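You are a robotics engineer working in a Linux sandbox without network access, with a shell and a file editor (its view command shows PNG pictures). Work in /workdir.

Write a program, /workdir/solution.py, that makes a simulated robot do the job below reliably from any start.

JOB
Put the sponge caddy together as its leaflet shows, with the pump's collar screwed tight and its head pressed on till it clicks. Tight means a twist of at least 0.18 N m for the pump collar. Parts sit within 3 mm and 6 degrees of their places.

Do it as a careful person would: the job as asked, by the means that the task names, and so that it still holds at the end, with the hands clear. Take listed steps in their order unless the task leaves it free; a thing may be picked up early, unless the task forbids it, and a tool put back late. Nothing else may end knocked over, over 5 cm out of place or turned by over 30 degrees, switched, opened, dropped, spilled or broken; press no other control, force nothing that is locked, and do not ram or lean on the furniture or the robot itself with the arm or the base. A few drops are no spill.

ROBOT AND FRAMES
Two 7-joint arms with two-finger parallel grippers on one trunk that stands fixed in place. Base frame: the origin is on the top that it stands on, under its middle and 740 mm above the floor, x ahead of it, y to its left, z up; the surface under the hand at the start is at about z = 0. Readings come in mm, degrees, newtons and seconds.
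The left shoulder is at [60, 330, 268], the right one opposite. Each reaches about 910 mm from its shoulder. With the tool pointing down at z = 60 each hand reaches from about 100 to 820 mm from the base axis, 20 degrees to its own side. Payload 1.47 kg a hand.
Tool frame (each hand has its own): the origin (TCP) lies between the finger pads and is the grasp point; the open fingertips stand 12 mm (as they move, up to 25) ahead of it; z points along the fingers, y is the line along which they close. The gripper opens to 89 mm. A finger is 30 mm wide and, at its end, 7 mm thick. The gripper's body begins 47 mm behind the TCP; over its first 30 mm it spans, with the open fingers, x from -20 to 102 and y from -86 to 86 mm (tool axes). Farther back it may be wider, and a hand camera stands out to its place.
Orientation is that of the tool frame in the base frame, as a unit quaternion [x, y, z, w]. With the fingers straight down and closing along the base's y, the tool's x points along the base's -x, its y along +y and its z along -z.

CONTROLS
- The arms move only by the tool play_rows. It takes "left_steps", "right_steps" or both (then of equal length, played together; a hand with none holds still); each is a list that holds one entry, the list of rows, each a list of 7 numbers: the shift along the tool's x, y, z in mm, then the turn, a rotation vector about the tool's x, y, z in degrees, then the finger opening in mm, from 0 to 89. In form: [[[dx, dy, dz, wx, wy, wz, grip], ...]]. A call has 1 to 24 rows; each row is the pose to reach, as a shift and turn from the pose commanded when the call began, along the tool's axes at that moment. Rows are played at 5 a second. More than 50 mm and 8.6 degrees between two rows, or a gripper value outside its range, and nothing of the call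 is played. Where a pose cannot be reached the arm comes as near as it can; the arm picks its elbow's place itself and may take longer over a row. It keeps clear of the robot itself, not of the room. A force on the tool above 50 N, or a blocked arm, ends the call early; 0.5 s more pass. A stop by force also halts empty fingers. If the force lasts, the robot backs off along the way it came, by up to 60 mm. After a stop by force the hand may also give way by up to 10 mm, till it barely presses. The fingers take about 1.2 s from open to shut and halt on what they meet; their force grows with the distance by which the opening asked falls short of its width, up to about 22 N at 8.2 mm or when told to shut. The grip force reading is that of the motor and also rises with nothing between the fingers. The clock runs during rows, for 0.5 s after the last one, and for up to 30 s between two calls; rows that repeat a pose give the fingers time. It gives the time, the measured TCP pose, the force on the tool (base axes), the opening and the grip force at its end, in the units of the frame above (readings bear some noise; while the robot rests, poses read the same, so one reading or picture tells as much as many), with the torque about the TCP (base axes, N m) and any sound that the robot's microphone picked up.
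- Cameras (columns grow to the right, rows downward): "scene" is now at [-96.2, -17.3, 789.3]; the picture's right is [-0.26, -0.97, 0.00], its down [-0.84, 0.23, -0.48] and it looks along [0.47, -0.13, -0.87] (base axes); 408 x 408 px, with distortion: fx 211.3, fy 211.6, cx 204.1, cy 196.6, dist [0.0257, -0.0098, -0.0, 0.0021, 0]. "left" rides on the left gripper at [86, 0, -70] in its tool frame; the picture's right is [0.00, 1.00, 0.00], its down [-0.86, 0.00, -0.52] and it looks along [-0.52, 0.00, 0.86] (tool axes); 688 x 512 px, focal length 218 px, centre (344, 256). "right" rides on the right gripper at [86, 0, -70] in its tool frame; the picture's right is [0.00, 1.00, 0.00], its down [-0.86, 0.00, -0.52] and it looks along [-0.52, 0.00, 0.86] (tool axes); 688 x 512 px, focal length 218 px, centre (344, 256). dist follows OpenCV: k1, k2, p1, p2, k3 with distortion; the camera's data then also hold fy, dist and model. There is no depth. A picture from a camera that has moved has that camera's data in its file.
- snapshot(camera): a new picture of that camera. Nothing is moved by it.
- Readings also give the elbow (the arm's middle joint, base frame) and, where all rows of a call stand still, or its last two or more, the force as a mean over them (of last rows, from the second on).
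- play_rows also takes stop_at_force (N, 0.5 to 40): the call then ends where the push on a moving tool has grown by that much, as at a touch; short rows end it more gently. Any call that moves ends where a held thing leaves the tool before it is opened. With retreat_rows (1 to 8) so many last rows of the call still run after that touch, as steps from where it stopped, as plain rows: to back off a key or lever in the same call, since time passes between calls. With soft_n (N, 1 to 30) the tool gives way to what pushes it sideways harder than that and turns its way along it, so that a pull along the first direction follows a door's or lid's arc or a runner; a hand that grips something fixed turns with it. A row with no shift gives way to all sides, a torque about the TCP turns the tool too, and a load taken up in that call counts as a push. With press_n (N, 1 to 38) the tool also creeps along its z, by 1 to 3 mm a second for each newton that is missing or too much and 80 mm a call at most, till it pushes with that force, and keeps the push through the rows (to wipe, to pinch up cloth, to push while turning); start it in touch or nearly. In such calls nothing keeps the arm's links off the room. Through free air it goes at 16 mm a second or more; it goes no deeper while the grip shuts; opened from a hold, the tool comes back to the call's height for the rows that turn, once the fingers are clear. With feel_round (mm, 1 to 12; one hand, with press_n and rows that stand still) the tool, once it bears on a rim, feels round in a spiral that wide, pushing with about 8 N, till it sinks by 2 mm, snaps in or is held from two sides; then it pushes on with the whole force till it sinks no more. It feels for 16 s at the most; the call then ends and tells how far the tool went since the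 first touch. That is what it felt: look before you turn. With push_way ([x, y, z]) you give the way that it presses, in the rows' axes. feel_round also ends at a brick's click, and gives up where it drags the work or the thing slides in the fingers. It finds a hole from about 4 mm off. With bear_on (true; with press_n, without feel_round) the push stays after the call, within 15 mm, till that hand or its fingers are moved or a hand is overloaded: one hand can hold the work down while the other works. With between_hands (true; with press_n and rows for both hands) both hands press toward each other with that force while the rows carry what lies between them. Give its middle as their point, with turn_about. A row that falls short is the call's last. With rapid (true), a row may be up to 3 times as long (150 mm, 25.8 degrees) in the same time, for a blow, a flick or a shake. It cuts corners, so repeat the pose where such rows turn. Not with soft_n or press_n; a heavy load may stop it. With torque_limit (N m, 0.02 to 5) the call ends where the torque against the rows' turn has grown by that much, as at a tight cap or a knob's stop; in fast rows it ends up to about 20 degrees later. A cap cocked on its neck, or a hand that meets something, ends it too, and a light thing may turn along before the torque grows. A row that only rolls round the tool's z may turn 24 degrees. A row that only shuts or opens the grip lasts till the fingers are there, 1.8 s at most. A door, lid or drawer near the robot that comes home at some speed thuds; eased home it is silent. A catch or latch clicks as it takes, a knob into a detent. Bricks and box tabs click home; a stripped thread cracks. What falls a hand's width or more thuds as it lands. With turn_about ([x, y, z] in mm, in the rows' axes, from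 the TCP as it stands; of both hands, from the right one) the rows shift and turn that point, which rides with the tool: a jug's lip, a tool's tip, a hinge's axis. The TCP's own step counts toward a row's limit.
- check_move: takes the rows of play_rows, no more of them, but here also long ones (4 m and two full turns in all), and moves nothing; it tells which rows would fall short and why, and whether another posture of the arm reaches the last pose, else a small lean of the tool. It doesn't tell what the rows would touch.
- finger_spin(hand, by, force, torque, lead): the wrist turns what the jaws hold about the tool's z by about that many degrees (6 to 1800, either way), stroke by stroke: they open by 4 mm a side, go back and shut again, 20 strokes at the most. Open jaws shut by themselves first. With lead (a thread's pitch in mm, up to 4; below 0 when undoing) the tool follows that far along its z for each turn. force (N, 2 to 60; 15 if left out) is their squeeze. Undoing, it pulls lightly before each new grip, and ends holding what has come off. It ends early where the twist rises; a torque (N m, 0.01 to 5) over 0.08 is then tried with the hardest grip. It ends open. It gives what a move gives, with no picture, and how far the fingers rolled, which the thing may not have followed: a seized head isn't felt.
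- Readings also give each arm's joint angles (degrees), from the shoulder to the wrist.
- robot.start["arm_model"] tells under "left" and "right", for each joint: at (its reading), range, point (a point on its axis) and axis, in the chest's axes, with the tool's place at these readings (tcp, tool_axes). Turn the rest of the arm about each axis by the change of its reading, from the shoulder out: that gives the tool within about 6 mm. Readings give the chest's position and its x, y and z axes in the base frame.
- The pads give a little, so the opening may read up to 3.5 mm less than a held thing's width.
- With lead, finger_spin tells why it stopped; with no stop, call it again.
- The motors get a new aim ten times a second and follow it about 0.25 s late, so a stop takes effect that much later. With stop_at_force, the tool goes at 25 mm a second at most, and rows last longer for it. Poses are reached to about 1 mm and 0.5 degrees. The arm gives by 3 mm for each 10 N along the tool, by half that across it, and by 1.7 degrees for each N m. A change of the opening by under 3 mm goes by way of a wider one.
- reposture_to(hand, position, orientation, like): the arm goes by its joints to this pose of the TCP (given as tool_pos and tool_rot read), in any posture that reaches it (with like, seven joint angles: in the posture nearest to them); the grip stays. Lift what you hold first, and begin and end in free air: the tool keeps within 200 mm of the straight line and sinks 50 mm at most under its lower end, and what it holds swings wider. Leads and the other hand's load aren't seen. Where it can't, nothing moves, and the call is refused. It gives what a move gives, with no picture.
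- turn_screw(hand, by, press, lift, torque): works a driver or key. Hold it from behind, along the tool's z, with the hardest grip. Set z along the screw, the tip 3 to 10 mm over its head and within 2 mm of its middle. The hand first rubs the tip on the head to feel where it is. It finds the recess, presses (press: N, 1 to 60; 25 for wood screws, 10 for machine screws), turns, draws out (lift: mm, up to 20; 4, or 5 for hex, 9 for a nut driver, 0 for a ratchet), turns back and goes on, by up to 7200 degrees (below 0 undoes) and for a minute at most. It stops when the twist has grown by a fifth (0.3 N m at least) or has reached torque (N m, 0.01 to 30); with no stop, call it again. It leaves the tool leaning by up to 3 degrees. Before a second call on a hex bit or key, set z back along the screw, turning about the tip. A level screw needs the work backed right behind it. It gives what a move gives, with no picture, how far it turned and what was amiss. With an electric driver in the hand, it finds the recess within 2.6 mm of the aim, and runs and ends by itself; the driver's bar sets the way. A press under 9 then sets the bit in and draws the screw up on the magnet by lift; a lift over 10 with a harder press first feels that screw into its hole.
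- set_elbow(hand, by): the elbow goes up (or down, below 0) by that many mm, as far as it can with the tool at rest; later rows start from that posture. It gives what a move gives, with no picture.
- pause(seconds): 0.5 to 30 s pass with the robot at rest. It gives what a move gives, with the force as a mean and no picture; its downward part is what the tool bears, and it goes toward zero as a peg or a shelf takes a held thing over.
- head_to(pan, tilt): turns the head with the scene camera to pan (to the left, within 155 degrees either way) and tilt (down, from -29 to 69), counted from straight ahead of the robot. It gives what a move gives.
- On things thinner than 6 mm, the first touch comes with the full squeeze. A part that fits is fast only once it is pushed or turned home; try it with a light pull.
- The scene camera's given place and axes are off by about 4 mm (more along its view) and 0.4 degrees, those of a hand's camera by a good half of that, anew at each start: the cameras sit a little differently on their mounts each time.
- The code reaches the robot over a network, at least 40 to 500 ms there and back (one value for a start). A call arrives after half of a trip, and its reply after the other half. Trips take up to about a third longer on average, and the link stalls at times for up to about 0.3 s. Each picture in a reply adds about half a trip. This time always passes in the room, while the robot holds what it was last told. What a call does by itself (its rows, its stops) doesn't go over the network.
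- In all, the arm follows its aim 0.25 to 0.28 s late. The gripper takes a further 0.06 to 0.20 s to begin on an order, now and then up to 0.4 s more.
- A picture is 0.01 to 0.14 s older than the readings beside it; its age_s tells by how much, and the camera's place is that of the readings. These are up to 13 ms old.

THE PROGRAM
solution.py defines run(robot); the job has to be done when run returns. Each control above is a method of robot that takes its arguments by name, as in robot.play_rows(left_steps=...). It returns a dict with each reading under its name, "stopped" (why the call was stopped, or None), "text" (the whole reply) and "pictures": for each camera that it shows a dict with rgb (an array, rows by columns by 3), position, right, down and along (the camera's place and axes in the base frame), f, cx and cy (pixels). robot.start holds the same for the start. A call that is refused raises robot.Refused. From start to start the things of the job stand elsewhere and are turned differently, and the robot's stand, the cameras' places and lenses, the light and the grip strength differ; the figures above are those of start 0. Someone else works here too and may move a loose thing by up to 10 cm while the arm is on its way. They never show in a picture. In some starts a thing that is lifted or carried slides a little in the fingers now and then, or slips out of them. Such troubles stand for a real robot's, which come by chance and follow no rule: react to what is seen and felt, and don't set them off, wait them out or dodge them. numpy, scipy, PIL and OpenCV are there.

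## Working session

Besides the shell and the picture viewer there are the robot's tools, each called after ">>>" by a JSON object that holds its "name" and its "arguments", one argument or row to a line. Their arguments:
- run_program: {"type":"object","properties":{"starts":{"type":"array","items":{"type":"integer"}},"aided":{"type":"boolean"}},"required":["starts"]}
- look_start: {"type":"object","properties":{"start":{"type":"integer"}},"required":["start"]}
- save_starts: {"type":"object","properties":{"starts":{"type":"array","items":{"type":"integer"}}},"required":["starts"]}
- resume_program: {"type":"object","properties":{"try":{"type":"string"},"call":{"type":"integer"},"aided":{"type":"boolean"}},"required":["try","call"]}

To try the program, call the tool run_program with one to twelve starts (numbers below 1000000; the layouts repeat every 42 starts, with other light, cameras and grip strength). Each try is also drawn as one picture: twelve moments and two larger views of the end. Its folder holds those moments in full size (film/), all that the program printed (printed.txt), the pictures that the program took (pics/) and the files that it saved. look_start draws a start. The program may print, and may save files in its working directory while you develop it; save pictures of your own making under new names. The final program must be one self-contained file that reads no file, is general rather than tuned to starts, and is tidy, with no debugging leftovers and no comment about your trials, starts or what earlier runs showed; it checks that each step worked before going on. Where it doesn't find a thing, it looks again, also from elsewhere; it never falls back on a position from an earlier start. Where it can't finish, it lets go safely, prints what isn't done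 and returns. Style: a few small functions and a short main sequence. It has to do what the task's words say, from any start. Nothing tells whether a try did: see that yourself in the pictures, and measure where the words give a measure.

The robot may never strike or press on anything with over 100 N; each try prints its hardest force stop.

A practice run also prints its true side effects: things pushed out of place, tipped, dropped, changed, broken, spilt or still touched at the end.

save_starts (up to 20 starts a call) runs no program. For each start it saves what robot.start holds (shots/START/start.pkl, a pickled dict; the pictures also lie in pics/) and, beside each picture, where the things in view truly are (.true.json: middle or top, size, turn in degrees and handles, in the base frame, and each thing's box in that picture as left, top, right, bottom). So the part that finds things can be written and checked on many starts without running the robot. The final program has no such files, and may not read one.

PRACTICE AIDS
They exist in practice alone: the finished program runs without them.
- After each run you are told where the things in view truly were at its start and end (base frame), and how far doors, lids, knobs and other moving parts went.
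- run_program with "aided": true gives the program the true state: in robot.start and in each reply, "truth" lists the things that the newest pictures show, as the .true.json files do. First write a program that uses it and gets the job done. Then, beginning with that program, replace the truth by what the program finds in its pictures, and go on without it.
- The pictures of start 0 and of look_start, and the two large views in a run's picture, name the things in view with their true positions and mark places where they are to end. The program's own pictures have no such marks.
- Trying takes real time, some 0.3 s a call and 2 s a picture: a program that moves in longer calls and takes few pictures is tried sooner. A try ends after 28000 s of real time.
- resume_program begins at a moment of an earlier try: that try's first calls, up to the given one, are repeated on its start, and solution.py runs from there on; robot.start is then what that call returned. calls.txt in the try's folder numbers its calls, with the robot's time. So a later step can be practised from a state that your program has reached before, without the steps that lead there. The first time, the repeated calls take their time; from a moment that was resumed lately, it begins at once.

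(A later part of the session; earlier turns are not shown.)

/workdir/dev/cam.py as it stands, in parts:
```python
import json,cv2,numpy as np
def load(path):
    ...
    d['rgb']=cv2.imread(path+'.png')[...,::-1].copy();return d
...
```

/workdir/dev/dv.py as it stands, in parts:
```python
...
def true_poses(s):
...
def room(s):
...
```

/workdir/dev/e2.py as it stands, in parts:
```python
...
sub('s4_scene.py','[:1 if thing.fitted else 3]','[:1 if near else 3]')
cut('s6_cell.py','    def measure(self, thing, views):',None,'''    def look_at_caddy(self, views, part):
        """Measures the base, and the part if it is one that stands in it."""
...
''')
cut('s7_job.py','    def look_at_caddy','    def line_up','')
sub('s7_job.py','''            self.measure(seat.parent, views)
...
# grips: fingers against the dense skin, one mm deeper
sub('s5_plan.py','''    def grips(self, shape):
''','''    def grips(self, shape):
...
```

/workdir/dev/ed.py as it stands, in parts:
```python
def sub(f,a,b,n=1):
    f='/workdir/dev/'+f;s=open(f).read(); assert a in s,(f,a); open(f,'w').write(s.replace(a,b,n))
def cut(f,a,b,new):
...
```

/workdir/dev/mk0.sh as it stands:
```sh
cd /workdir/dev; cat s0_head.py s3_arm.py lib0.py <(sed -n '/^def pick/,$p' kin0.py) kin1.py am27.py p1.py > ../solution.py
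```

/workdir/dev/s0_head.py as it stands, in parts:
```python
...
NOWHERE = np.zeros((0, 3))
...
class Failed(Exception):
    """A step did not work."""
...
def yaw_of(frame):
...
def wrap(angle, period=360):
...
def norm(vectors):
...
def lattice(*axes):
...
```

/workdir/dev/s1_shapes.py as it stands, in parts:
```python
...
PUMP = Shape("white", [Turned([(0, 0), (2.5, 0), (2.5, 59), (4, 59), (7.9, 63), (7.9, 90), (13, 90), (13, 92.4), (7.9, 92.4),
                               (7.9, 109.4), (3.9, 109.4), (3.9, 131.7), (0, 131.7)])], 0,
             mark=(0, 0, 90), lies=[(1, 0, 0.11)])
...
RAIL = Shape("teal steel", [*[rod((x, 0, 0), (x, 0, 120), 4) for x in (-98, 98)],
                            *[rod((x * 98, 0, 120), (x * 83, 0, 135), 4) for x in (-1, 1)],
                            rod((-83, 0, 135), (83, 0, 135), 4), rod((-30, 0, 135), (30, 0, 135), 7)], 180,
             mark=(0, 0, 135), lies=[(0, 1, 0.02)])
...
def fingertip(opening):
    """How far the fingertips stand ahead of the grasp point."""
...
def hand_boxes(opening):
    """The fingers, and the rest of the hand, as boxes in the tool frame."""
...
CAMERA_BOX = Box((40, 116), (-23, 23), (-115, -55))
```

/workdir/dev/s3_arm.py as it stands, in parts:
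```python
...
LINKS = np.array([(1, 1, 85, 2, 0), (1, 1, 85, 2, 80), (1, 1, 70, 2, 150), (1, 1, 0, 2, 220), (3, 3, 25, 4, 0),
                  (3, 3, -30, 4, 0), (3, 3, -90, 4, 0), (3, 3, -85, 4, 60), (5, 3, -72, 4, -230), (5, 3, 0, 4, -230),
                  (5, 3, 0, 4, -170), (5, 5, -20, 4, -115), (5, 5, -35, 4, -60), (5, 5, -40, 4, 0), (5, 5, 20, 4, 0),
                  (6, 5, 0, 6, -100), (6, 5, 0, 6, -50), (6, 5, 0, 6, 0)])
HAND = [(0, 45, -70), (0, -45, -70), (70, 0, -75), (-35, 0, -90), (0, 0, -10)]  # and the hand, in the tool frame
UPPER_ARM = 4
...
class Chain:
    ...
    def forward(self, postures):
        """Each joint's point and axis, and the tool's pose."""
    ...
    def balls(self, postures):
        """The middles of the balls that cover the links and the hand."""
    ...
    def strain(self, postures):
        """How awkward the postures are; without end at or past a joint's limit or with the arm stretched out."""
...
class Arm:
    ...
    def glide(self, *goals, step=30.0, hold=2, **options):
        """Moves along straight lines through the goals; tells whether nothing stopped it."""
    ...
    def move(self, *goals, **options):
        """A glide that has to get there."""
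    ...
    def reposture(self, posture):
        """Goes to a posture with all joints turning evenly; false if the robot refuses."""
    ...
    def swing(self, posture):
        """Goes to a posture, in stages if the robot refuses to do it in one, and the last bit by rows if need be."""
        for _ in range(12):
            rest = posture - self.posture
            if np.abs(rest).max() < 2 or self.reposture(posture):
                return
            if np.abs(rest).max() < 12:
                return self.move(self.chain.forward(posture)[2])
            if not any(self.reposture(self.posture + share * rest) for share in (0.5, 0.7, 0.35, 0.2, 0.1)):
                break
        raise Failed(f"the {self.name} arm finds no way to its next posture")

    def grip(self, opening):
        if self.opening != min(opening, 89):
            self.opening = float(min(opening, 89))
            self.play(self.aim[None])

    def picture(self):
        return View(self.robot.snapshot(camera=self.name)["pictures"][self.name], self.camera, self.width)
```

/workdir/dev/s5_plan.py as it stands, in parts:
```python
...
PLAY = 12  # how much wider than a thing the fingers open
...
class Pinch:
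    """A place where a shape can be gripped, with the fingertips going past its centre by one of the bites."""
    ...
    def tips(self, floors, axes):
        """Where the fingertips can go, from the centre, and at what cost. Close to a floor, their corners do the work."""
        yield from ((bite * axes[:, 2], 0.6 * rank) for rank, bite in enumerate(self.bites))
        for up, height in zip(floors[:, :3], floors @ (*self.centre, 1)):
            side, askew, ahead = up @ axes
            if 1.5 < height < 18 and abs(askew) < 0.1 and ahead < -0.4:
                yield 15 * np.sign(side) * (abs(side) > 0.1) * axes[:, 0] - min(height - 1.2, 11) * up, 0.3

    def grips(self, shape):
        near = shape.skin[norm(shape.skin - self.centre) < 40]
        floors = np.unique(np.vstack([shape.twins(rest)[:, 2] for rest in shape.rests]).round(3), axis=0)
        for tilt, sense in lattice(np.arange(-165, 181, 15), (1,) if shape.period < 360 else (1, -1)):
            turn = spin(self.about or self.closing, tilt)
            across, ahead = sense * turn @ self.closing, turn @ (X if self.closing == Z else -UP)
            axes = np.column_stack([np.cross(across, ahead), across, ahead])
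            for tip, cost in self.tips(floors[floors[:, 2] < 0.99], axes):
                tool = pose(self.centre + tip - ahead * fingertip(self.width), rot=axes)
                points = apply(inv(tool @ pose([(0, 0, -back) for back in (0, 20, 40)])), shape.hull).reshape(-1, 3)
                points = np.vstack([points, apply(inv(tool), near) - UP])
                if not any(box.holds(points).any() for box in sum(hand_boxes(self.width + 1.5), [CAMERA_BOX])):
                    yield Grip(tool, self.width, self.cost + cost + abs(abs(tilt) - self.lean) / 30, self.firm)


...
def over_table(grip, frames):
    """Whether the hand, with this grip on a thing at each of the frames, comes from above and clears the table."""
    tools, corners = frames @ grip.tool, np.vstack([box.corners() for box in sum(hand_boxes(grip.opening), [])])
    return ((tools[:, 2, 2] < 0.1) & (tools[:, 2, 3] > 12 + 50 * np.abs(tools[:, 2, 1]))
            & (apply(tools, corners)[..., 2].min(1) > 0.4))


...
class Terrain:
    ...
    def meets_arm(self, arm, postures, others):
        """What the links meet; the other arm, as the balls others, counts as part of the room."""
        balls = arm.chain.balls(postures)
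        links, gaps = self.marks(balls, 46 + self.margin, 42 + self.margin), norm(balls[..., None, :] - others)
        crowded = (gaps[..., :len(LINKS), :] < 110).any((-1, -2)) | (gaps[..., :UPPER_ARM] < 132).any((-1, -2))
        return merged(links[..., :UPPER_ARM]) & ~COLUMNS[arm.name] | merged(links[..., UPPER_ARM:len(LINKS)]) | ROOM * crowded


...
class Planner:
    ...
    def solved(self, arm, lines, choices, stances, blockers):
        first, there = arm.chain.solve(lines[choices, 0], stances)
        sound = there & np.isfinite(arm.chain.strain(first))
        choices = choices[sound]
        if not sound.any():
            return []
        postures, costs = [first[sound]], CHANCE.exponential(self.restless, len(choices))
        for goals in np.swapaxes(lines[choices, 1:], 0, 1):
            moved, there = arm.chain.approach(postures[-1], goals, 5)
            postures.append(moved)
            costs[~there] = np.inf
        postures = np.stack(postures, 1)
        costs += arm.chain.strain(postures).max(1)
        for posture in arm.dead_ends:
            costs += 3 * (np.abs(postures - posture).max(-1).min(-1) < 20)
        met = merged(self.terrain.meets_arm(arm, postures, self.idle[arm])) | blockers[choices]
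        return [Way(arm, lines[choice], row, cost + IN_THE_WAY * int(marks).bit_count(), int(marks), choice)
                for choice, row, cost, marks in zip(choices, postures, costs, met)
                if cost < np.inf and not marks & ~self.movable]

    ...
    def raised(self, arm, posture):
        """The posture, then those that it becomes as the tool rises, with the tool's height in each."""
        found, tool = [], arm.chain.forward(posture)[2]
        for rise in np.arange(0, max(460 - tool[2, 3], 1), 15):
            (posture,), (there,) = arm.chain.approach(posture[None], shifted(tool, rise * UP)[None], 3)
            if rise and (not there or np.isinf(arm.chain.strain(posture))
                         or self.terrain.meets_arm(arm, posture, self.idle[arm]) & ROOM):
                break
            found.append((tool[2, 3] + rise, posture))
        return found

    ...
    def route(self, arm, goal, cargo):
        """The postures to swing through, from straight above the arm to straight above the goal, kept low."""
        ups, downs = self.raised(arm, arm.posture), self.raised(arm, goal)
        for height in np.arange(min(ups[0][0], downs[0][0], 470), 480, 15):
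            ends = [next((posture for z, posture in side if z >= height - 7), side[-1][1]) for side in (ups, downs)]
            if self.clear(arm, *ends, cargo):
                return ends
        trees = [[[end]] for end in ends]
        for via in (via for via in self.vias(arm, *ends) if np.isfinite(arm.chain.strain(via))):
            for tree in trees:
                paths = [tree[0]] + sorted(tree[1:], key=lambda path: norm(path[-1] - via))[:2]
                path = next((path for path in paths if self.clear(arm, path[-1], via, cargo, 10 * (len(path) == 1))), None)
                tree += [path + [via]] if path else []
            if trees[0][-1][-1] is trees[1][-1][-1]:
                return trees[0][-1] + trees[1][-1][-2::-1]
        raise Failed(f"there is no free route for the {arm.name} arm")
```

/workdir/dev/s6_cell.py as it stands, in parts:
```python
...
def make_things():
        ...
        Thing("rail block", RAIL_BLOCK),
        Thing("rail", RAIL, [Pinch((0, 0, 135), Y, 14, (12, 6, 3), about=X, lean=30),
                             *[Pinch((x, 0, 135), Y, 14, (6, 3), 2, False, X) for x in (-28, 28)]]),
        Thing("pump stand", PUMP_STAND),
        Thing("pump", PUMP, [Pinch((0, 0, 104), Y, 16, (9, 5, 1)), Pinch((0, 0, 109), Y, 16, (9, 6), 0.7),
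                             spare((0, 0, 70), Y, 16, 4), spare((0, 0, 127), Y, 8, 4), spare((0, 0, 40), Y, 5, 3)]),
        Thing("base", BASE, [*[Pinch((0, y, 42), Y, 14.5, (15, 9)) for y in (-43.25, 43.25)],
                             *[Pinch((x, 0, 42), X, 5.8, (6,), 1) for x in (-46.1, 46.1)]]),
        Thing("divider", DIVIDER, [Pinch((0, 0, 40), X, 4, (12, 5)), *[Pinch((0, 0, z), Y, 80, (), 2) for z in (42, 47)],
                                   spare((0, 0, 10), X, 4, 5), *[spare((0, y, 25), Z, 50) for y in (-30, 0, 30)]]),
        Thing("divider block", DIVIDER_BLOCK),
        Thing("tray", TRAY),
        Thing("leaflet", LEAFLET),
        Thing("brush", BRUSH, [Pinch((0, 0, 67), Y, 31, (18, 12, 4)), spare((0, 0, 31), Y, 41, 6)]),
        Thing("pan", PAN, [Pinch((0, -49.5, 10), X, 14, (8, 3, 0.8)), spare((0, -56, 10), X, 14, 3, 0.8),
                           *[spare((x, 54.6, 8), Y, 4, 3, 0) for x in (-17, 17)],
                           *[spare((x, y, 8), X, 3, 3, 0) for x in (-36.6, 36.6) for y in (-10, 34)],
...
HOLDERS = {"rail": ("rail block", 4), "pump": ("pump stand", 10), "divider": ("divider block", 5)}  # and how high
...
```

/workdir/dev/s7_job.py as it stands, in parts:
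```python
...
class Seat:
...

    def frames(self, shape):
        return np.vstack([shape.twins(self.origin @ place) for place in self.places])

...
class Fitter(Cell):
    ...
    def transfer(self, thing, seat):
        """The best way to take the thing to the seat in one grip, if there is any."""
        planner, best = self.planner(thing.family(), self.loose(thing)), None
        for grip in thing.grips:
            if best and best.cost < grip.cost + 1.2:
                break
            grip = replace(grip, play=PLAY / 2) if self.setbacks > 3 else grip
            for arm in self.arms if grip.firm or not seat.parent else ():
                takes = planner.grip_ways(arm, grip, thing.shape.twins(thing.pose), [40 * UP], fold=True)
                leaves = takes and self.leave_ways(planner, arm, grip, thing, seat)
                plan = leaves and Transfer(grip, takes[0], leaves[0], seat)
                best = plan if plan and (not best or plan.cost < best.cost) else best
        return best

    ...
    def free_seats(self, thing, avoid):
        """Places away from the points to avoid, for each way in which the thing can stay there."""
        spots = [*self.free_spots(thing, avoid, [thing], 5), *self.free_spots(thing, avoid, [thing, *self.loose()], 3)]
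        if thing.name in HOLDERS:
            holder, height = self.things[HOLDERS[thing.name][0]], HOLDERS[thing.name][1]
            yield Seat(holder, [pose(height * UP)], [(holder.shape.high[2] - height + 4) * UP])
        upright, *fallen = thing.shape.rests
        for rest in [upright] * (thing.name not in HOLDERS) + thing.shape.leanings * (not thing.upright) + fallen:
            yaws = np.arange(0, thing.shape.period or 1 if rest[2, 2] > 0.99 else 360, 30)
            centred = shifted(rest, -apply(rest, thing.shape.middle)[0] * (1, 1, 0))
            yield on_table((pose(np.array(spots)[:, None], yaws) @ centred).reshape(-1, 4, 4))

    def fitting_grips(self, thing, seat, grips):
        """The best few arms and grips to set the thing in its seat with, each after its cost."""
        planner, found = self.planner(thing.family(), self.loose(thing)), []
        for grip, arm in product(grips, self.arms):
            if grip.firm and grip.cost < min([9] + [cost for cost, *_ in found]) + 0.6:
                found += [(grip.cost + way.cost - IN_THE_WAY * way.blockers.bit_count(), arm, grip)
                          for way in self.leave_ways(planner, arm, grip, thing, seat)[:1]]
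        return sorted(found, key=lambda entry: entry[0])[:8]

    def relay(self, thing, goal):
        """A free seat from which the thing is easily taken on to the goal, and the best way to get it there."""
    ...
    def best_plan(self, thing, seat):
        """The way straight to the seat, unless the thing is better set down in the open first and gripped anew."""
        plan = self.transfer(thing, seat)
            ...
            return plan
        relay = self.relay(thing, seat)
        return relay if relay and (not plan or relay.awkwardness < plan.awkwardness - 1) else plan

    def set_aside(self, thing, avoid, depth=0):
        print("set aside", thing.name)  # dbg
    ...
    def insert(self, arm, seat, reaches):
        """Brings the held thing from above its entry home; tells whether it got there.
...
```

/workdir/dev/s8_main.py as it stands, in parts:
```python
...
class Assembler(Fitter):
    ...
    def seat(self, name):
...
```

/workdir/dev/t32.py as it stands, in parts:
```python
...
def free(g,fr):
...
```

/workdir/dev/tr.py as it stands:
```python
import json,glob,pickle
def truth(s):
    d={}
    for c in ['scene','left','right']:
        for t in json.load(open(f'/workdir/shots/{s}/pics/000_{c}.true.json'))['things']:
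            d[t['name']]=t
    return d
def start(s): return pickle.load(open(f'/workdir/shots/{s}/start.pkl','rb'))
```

```bash
cd /workdir/dev; cat ed.py; cat > /tmp/e1.py <<'EOF'
import sys;sys.path.insert(0,'/workdir/dev')
from ed import *
sub('s5_plan.py','''        yield from ((bite * axes[:, 2], 0.6 * rank) for rank, bite in enumerate(self.bites))
''','''        yield from ((bite * axes[:, 2], 0.6 * rank) for rank, bite in enumerate(self.bites))
        gap = 1.2 - 0.6 * (fingertip(self.width) - fingertip(min(self.width + PLAY, 89)))  # open fingers are shorter
''')
sub('s5_plan.py','min(height - 1.2, 11) * up','min(height - gap, 11) * up')
sub('s5_plan.py','lattice(np.arange(-165, 181, 15), (1,)','lattice(wrap(self.lean + np.arange(0, 360, 15)), (1,)')
sub('s5_plan.py','abs(abs(tilt) - self.lean) / 30','abs(abs(tilt) - abs(self.lean)) / 30')
sub('s6_cell.py','*[Pinch((0, 0, z), Y, 80, (), 2) for z in (42, 47)],','*[Pinch((0, 0, z), Y, 80, (), 2, lean=-40) for z in (42, 47)],')
sub('s5_plan.py','''        crowded = (gaps[..., :len(LINKS), :] < 110).any((-1, -2)) | (gaps[..., :UPPER_ARM] < 132).any((-1, -2))
''','''        crowded = (gaps[..., :len(LINKS), :] < 110).any((-1, -2)) | (gaps[..., :UPPER_ARM] < 132).any((-1, -2))
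        crowded |= (norm(balls[..., -len(HAND):, None, :] - balls[..., None, :UPPER_ARM, :]) < 130).any((-1, -2))
''')
sub('s5_plan.py','"""What the links meet; the other arm, as the balls others, counts as part of the room."""','"""What the links meet. The robot itself, with the other arm as the balls others, counts as part of the room."""')
sub('s5_plan.py','''        for posture in arm.dead_ends:
            costs += 3 * (np.abs(postures - posture).max(-1).min(-1) < 20)
''','''        costs += 3 * arm.misgivings(postures).max(1)
''')
sub('s5_plan.py','''            if rise and (not there or np.isinf(arm.chain.strain(posture))
''','''            if rise and (not there or np.isinf(arm.chain.strain(posture)) or arm.misgivings(posture, 8)
''')
sub('s5_plan.py','if np.isfinite(arm.chain.strain(via))):','if np.isfinite(arm.chain.strain(via)) and not arm.misgivings(via)):')
sub('s3_arm.py','''            if np.abs(rest).max() < 12:
                return self.move(self.chain.forward(posture)[2])
            if not any(self.reposture(self.posture + share * rest) for share in (0.5, 0.7, 0.35, 0.2, 0.1)):
                break
        raise Failed(f"the {self.name} arm finds no way to its next posture")
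''','''            if np.abs(rest).max() < 12:
                if self.glide(self.chain.forward(posture)[2]) and np.abs(posture - self.posture).max() < 8:
                    return
                break
            if not any(self.reposture(self.posture + share * rest) for share in (0.5, 0.7, 0.35, 0.2, 0.1)):
                break
        self.dead_ends.append(posture)
        raise Failed(f"the {self.name} arm finds no way to its next posture")

    def misgivings(self, postures, reach=20):
        """How many dead ends lie near each of the postures."""
        return np.sum(np.abs(postures[..., None, :] - np.reshape(self.dead_ends, (-1, 7))).max(-1) < reach, -1)
''')
sub('s7_job.py','''        for rest in [upright] * (thing.name not in HOLDERS) + thing''','''        for rest in [upright] * (thing.shape not in (PUMP, RAIL)) + thing''')
EOF
python3 /tmp/e1.py; python3 t52.py 2>&1 | head -20; rm -f /tmp/site*.pkl; time python3 t31.py 1,2,3,4,5,6,7,8 divider1
```

```text
def sub(f,a,b,n=1):
    f='/workdir/dev/'+f;s=open(f).read(); assert a in s,(f,a); open(f,'w').write(s.replace(a,b,n))
def cut(f,a,b,new):
    """replace from the start of a up to the start of b (or the end)"""
    f='/workdir/dev/'+f;s=open(f).read();i=s.index(a);j=s.index(b,i) if b else len(s);open(f,'w').write(s[:i]+new+s[j:])
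[ 394.5 -392. ]
seat 2 [[524.0, -595.0, 30.0]]
  1.0 right 4 [ 0.  0. 60.] 2 2 [(np.float64(0.2), [524.0, -595.0]), (np.float64(0.4), [524.0, -595.0])]
  1.8 right 4 [ 0. -5. 59.] 2 2 [(np.float64(0.5), [524.0, -595.0]), (np.float64(0.7), [524.0, -595.0])]
  1.9 right 4 [ 0.  5. 59.] 1 2 [(np.float64(0.6), [524.0, -595.0])]
seat 96 [[183.0, -165.0, 25.0], [189.0, -225.0, 25.0], [257.0, -291.0, 25.0], [323.0, -209.0, 25.0], [325.0, -149.0, 25.0], [349.0, -119.0, 25.0], [385.0, -149.0, 25.0], [447.0, -109.0, 25.0]]
  1.0 right 4 [ 0.  0. 60.] 52 96 [(np.float64(0.2), [447.0, -109.0]), (np.float64(0.2), [447.0, -109.0]), (np.float64(0.2), [447.0, -109.0]), (np.float64(0.3), [349.0, -119.0])]
  1.8 right 4 [ 0. -5. 59.] 59 96 [(np.float64(0.2), [447.0, -109.0]), (np.float64(0.6), [349.0, -119.0]), (np.float64(0.6), [447.0, -109.0]), (np.float64(0.6), [447.0, -109.0])]
  1.9 right 4 [ 0.  5. 59.] 62 96 [(np.float64(0.1), [447.0, -109.0]), (np.float64(0.2), [349.0, -119.0]), (np.float64(0.2), [325.0, -149.0]), (np.float64(0.3), [447.0, -109.0])]
seat 192 [[183.0, -165.0, 2.0], [189.0, -225.0, 2.0], [257.0, -291.0, 2.0], [323.0, -209.0, 2.0], [325.0, -149.0, 2.0], [349.0, -119.0, 2.0], [385.0, -149.0, 2.0], [447.0, -109.0, 2.0]]
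  2.6 right 80 [-18.   0.  49.] 70 96 [(np.float64(2.0), [257.0, -316.0]), (np.float64(2.1), [345.0, -222.0]), (np.float64(2.1), [345.0, -222.0]), (np.float64(2.1), [345.0, -222.0])]
  2.6 right 80 [-18.   0.  44.] 73 96 [(np.float64(2.1), [257.0, -316.0]), (np.float64(2.1), [345.0, -222.0]), (np.float64(2.1), [345.0, -222.0]), (np.float64(2.1), [345.0, -222.0])]
  3.7 right 80 [18.  0. 51.] 0 96 []
  3.7 right 80 [18.  0. 46.] 0 96 []
Transfer(grip=Grip(tool=array([[ -0.26,   0.  ,   0.97, -23.71],
       [  0.97,   0.  ,   0.26, -21.4 ],
       [  0.  ,   1.  ,   0.  ,  25.  ],
       [  0.  ,   0.  ,   0.  ,   1.  ]]), width=50, cost=np.float64(2.8), firm=False, play=12), take=Way(arm=<dv.Arm object at 0x7fa86835bc50>, tools=array([[[  -0.48,    0.87,   -0.13,  396.15],
        [   0.84,    0.5 ,    0.22, -125.12],
        [   0.26,   -0.  ,   -0.97,   25.7 ],
1 2 3 4 5 6 7 8 
real	6m38.525s
user	6m33.223s
sys	0m5.160s
```

```bash
cd /workdir/dev; time (python3 t31.py 1,2,3,4 divider1 > /tmp/a.txt & python3 t31.py 5,6,7,8 divider1 > /tmp/b.txt; wait); cat /tmp/a.txt /tmp/b.txt
```

```text
1 divider 1 L7 FAILED no hand can get hold of the divider 41s [ 454. -146.] gap 2 !et hold of the divider !et hold of the divider !et hold of the divider !et hold of the divider !et hold of the divider !et hold of the divider !et hold of the divider
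2 divider 1 L12 ok 13s [ 364. -332.] gap 20 dividerT:3.5 divider:4.5
3 divider 1 L16 ok 8s [ 461. -386.] gap 7 dividerT:3.5 divider:5.2
4 divider 1 L18 FAILED no hand can get hold of the divider 37s [ 509. -442.] gap 24 !et hold of the divider !et hold of the divider !et hold of the divider !et hold of the divider !et hold of the divider !et hold of the divider !et hold of the divider
5 divider 1 L19 FAILED the divider could not be taken to its seat from where it lay 120s [ 344. -239.] gap 4 dividerT:3.0 !seat from where it lay dividerT:3.6 !seat from where it lay dividerT:3.9 !seat from where it lay dividerT:3.8 !seat from where it lay dividerT:3.3
6 divider 1 L21 ok 8s [ 432. -377.] gap 4 dividerT:3.3 divider:4.8
7 divider 1 L22 ok 12s [ 403. -446.] gap 51 dividerT:4.3 divider:5.1
8 divider 1 L23 ok 16s [ 267. -128.] gap 8 dividerT:3.3 divider:4.2
real	2m36.122s
user	4m8.153s
sys	0m6.112s
```

```bash
cd /workdir/dev; (python3 t35.py 4 divider1 2>&1 | cut -c1-400; cp a.png /tmp/c4.png; python3 t35.py 1 divider1 2>&1 | cut -c1-400; cp a.png /tmp/c1.png; python3 t35.py 5 divider1 1 2>&1 | cut -c1-500; cp a.png /tmp/c5.png); python3 -c "
import cv2,numpy as np
ims=[cv2.resize(cv2.imread(f'/tmp/c{k}.png'),None,fx=.6,fy=.6,interpolation=cv2.INTER_AREA) for k in (4,1,5)]
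cv2.imwrite('/workdir/dev/a.png',np.hstack(ims))"
```

```text
base [ 352. -124.] -103.0
takes []
40 [(np.float64(1.0), 'l', 4, [0.0, 0.0, 60.0], 0), (np.float64(1.1), 'r', 4, [0.0, 0.0, 60.0], 1), (np.float64(1.6), 'l', 4, [0.0, -5.0, 59.0], 0), (np.float64(1.7), 'l', 4, [0.0, 5.0, 59.0], 0), (np.float64(1.8), 'r', 4, [0.0, -5.0, 59.0], 1), (np.float64(2.4), 'r', 4, [0.0, 5.0, 59.0], 2)]
37 [(np.float64(1.0), 'l', 4, [0.0, 0.0, 60.0], 53), (np.float64(1.1), 'r', 4, [0.0, 0.0, 60.0], 31), (np.float64(1.6), 'l', 4, [0.0, -5.0, 59.0], 54), (np.float64(1.7), 'l', 4, [0.0, 5.0, 59.0], 57), (np.float64(1.8), 'r', 4, [0.0, -5.0, 59.0], 39), (np.float64(2.4), 'r', 4, [0.0, 5.0, 59.0], 44)]
80 [(np.float64(2.7), 'r', 80, [-18.0, 0.0, 49.0], 37), (np.float64(2.7), 'r', 80, [-18.0, 0.0, 44.0], 38), (np.float64(3.5), 'r', 80, [18.0, 0.0, 51.0], 0), (np.float64(3.5), 'r', 80, [18.0, 0.0, 46.0], 0), (np.float64(3.5), 'l', 80, [-18.0, 0.0, 49.0], 60), (np.float64(3.5), 'l', 80, [-18.0, 0.0, 44.0], 59), (np.float64(3.6), 'l', 80, [18.0, 0.0, 51.0], 0), (np.float64(3.6), 'l', 80, [18.0, 0.0,
base [ 330. -135.] 120.0
takes []
40 [(np.float64(0.9), 'l', 4, [0.0, 0.0, 60.0], 0), (np.float64(0.9), 'r', 4, [0.0, 0.0, 60.0], 2), (np.float64(1.3), 'r', 4, [0.0, 5.0, 59.0], 1), (np.float64(1.6), 'l', 4, [0.0, 5.0, 59.0], 0), (np.float64(1.7), 'l', 4, [0.0, -5.0, 59.0], 0), (np.float64(2.6), 'r', 4, [0.0, -5.0, 59.0], 1)]
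37 [(np.float64(0.9), 'l', 4, [0.0, 0.0, 60.0], 83), (np.float64(0.9), 'r', 4, [0.0, 0.0, 60.0], 81), (np.float64(1.3), 'r', 4, [0.0, 5.0, 59.0], 69), (np.float64(1.6), 'l', 4, [0.0, 5.0, 59.0], 74), (np.float64(1.7), 'l', 4, [0.0, -5.0, 59.0], 71), (np.float64(2.6), 'r', 4, [0.0, -5.0, 59.0], 71)]
80 [(np.float64(2.8), 'l', 80, [18.0, 0.0, 46.0], 0), (np.float64(2.9), 'l', 80, [18.0, 0.0, 51.0], 0), (np.float64(3.0), 'r', 80, [-18.0, 0.0, 49.0], 4), (np.float64(3.0), 'r', 80, [-18.0, 0.0, 44.0], 0), (np.float64(3.1), 'l', 80, [19.0, 0.0, 45.0], 0), (np.float64(3.4), 'r', 80, [18.0, 0.0, 51.0], 0), (np.float64(3.5), 'r', 80, [18.0, 0.0, 46.0], 0), (np.float64(3.8), 'r', 80, [19.0, 0.0, 45.0]
base [ 300. -139.] -177.0
takes [(50, np.float64(2.3), 'l', np.float64(1.8), 0), (50, np.float64(2.3), 'r', np.float64(0.8), 0), (50, np.float64(2.3), 'l', np.float64(1.7), 0), (50, np.float64(2.3), 'r', np.float64(0.5), 0), (50, np.float64(2.3), 'l', np.float64(1.4), 0), (50, np.float64(2.3), 'r', np.float64(0.5), 0), (50, np.float64(2.8), 'l', np.float64(0.8), 15), (50, np.float64(2.8), 'r', np.float64(0.8), 15), (50, np.float64(2.8), 'l', np.float64(1.9), 15), (50, np.float64(2.8), 'r', np.float64(1.0), 15), (50, np.f
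40 [(np.float64(0.8), 'l', 4, [0.0, 0.0, 60.0], 0), (np.float64(1.5), 'r', 4, [0.0, 0.0, 60.0], 11), (np.float64(1.6), 'l', 4, [0.0, -5.0, 59.0], 0), (np.float64(1.7), 'r', 4, [0.0, 5.0, 59.0], 1), (np.float64(2.0), 'r', 4, [0.0, -5.0, 59.0], 1), (np.float64(2.1), 'l', 4, [0.0, 5.0, 59.0], 0)]
37 [(np.float64(1.1), 'r', 4, [0.0, 0.0, 60.0], 83), (np.float64(1.1), 'l', 4, [0.0, 0.0, 60.0], 64), (np.float64(1.6), 'l', 4, [0.0, -5.0, 59.0], 63), (np.float64(1.8), 'l', 4, [0.0, 5.0, 59.0], 62), (np.float64(1.8), 'r', 4, [0.0, -5.0, 59.0], 65), (np.float64(1.8), 'r', 4, [0.0, 5.0, 59.0], 68)]
80 [(np.float64(3.3), 'l', 80, [18.0, 0.0, 46.0], 0), (np.float64(3.4), 'l', 80, [18.0, 0.0, 51.0], 0), (np.float64(3.6), 'r', 80, [18.0, 0.0, 51.0], 0), (np.float64(3.8), 'r', 80, [18.0, 0.0, 46.0], 0)]
```

View /workdir/dev/a.png

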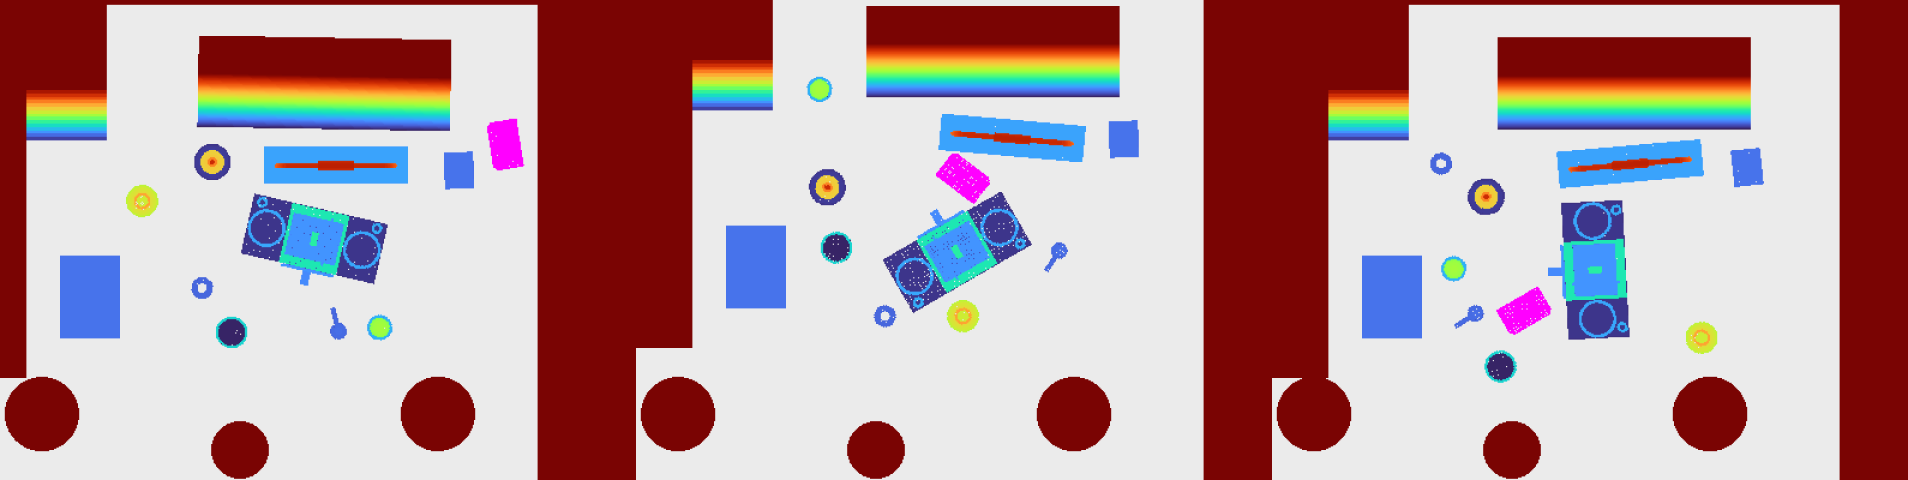

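```bash
cd /workdir/dev; cat > /tmp/e1.py <<'EOF'
import sys;sys.path.insert(0,'/workdir/dev')
from ed import *
sub('s5_plan.py','np.vstack([box.corners() for box in sum(hand_boxes(grip.opening), [])])','np.vstack([box.corners() for box in sum(hand_boxes(grip.opening), [CAMERA_BOX])])')
sub('s5_plan.py','''    tools, corners = frames @ grip.tool, np.vstack(''','''    tools = frames @ grip.tool
    corners = np.vstack(''')
sub('s7_job.py','''            if grip.firm and grip.cost < min(''','''            if seat.allows(grip) and grip.cost < min(''')
sub('s7_job.py','''            for arm in self.arms if grip.firm or not seat.parent else ():''','''            for arm in self.arms if seat.allows(grip) else ():''')
sub('s7_job.py','''    def frames(self, shape):''','''    def allows(self, grip):
        return grip.firm or not self.parent

    def frames(self, shape):''')
sub('s7_job.py','''        relay = self.relay(thing, seat)
        return relay if''','''        relay = self.relay(thing, seat)
        if not plan and not relay and not thing.upright:
            return self.relay(thing, next(free for free in self.free_seats(thing, NOWHERE) if not free.parent))
        return relay if''')
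EOF
python3 /tmp/e1.py;  time (python3 t31.py 5,9,10,11,12 divider1 > /tmp/a.txt & python3 t31.py 13,14,15,16,17 divider1 > /tmp/b.txt; wait); cat /tmp/a.txt /tmp/b.txt
```

```text
5 divider 1 L19 ok 34s [ 344. -239.] gap 4 dividerT:3.3 dividerT:7.1 brushT:0.4 dividerT:4.6 divider:1.0
9 divider 1 L7 ok 10s [ 437. -309.] gap 18 dividerT:7.2 divider:5.8
10 divider 1 L12 ok 11s [ 413. -352.] gap 14 dividerT:3.5 divider:4.5
11 divider 1 L16 ok 15s [ 430. -359.] gap 29 dividerT:5.6 divider:5.2
12 divider 1 L18 ok 12s [ 374. -360.] gap 20 dividerT:3.5 divider:7.3 potT:0.4 divider:4.8
13 divider 1 L19 ok 42s [ 365. -236.] gap 16 dividerT:5.2 dividerT:7.1 brushT:0.4 dividerT:4.6 divider:1.0
14 divider 1 L21 ok 2s [ 388. -417.] gap 56 divider:4.7
15 divider 1 L22 ok 15s [ 397. -388.] gap 26 dividerT:4.1 divider:5.1
16 divider 1 L23 ok 17s [ 405. -355.] gap 37 dividerT:3.5 divider:4.2
17 divider 1 L7 ok 19s [ 396. -368.] gap 38 dividerT:7.7 divider:5.5
real	1m34.953s
user	2m51.736s
sys	0m3.452s
```

```bash
cd /workdir; sed -n 1,52p runs/038_start113/printed.txt | cut -c1-190; cd dev; python3 -c "
from dv import *
for n,f in true_poses(113).items(): print(n,f[:3,3].round(1),round(yaw_of(f)))"
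```

```text
DROPS {'base': 0.5, 'pan': 0.9, 'divider': 0.5}
[0]search flask 0.55 [[0.0, 0.0, 1.0], [351.6, -298.8, -0.3]]
[1]search pot 0.57 [[0.0, 0.0, 1.0], [257.9, -217.0, 0.0]]
[2]search rail block 0.63 [[-0.0, 0.0, 1.0], [517.2, -476.9, 0.1]]
[3]search pump stand 0.55 [[-0.0, -0.0, 1.0], [523.5, -243.6, -0.2]]
[4]search base 0.46 [[-0.0, -0.0, 1.0], [205.0, -508.8, -0.0]]
[5]search divider 0.55 [[0.0, -0.0, 1.0], [498.3, -747.2, 5.0]]
[6]search tray 0.57 [[-0.0, 0.0, 1.0], [301.9, -103.8, 0.0]]
[7]search brush 0.45 [[-0.0, 0.0, 1.0], [408.1, -403.3, 0.1]]
[8]search pan 0.56 [[0.0, -0.0, 1.0], [148.8, -720.5, 0.1]]
[9]search grid 0.38 [[-0.0, -0.0, 1.0], [342.0, -575.9, -0.1]]
[10]search collar 0.48 [[0.0, 0.0, 1.0], [433.0, -505.2, 0.1]]
[11]search head 0.43 [[-0.0, -0.0, 1.0], [187.0, -338.0, 0.0]]
calibrated 0.49 [[-2.01, -2.48, -1.72, -0.29, 0.13, -0.02], [-1.87, 0.02, -4.93, 0.0, -0.26, 0.16]]
calibrated 0.54 [[-2.03, -2.35, -1.8, -0.27, 0.14, -0.01], [-2.23, 0.12, -5.0, 0.02, -0.22, 0.16]]
calibrated 0.54 [[-2.02, -2.34, -1.82, -0.27, 0.14, -0.01], [-2.25, 0.11, -5.01, 0.01, -0.22, 0.16]]
checkpoint 1 call 56
site [ 200. -506.] 71.0 [1.6 1.7 1.6 0.4 0.3 inf]
site [ 352. -274.] -20.0 [1.8 0.3 0.9 0.8 0.5 0.5 0.5 0.3 0.2 0.5]
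site [ 352. -274.] -20.0 [2.4 0.3 0.  0.3 0.  0.3 inf]
set aside head
plan head table right grip 3.0 cost 4.7 (30, [-10, -17, 0, 172, 10, 54, 8], 0) (30, [-51, 26, 0, 117, -19, 64, -23], 0)
[12]  track head worth 1.00 [0.59] score 0.69 [ 0.5 -0.1 -0. ] [-0.   0.  -1.5] 
gripped head 26.4 [0.5 1.6 0.6]
the fingers did not get hold of the head; trying again
site [ 352. -274.] -20.0 [2.6 0.5 0.  0.5 0.  0.4 5.  inf]
set aside pot
plan pot table left grip 0.0 cost 0.8 (0, [70, 33, 0, 102, 0, 45, -31], 0) (0, [54, 46, 0, 79, 0, 55, -21], 0)
[13]  track pot worth 1.00 [0.61] score 0.63 [ 0.  -0.6  0. ] [ 0. -0.  0.] 
gripped pot 0.0 [ 0.2 -0.7 -0.8]
the fingers did not get hold of the pot; trying again
site [ 352. -274.] -20.0 [2.7 0.4 0.  0.4 0.  0.4 4.8 inf]
set aside pot
plan pot table left grip 0.0 cost 0.5 (0, [70, 33, 0, 101, 0, 45, 59], 0) (0, [54, 46, 0, 79, 0, 55, -6], 0)
[14]  track pot worth 1.00 [0.07 0.08 0.07] score 0.09 [13.7 -8.7 -0. ] [-0. -0.  0.] UNSEEN
the pot is no longer where it was; trying again
[15]    pot 0.54 fit 0.52 [0.6  0.53] 0 [ 336. -196.   24.] [ 0. -0.  1.]
    pot 0.27 fit 0.21 [0.39 0.37] 0 [ 335. -197.   26.] [-0.94  0.35  0.  ]
    pot 0.49 fit 0.46 [0.6  0.55] 0 [ 336. -196.   24.] [-0.  0. -1.]
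    pot 0.51 fit 0.53 [0.59 0.53] 0.03 [ 336. -196.   24.] [-0.  0.  1.]
    pot 0.51 fit 0.52 [0.59 0.53] 0.03 [ 336. -196.   24.] [-0.  0.  1.]
    pot 0.51 fit 0.53 [0.59 0.53] 0.03 [ 336. -196.   24.] [-0.    0.01  1.  ]
    pot 0.46 fit 0.49 [0.58 0.52] 0.03 [ 336. -196.   25.] [ 0.   -0.02 -1.  ]
    pot 0.53 fit 0.53 [0.63 0.57] 0.03 [ 336. -196.   24.] [-0.  0.  1.]
    pot 0.53 fit 0.53 [0.63 0.57] 0.03 [ 336. -196.   24.] [-0.    0.01  1.  ]
    pot 0.46 fit 0.43 [0.58 0.53] 0 [ 336. -196.   24.] [-0.  0. -1.]
    pot 0.45 fit 0.48 [0.57 0.52] 0.03 [ 336. -196.   25.] [ 0.01 -0.02 -1.  ]
    pot 0.41 fit 0.41 [0.57 0.52] 0.03 [ 336. -196.   23.] [ 0.01 -0.02 -1.  ]
site [ 352. -274.] -20.0 [1.1 0.5 0.  0.4 0.  0.4 inf]
set aside head
plan head table right grip 3.0 cost 6.0 (30, [-41, -19, 35, 171, 23, 57, -1], 0) (30, [-51, 26, 0, 117, -19, 64, -23], 0)
[16]  track head worth 1.00 [0.14 0.39 0.36] score 0.55 [ 2.8 12.3 -0.1] [ 0.  -0.   8.3] 
base [ 199.4 -506.1    0. ] 71
pan [ 141.1 -722.2    0. ] 31
grid [ 344. -577.    0.] -81
divider [ 494. -750.    5.] -68
flask [ 353. -297.    0.] 78
pump [ 527. -245.   10.] -75
collar [ 430. -504.    0.] 105
head [ 183.4 -336.2    0. ] 79
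pot [ 259. -213.    0.] -97
brush [ 407. -402.    0.] -36
rail [ 515. -477.    4.] -88
pump stand [ 527. -245.    0.] -75
```

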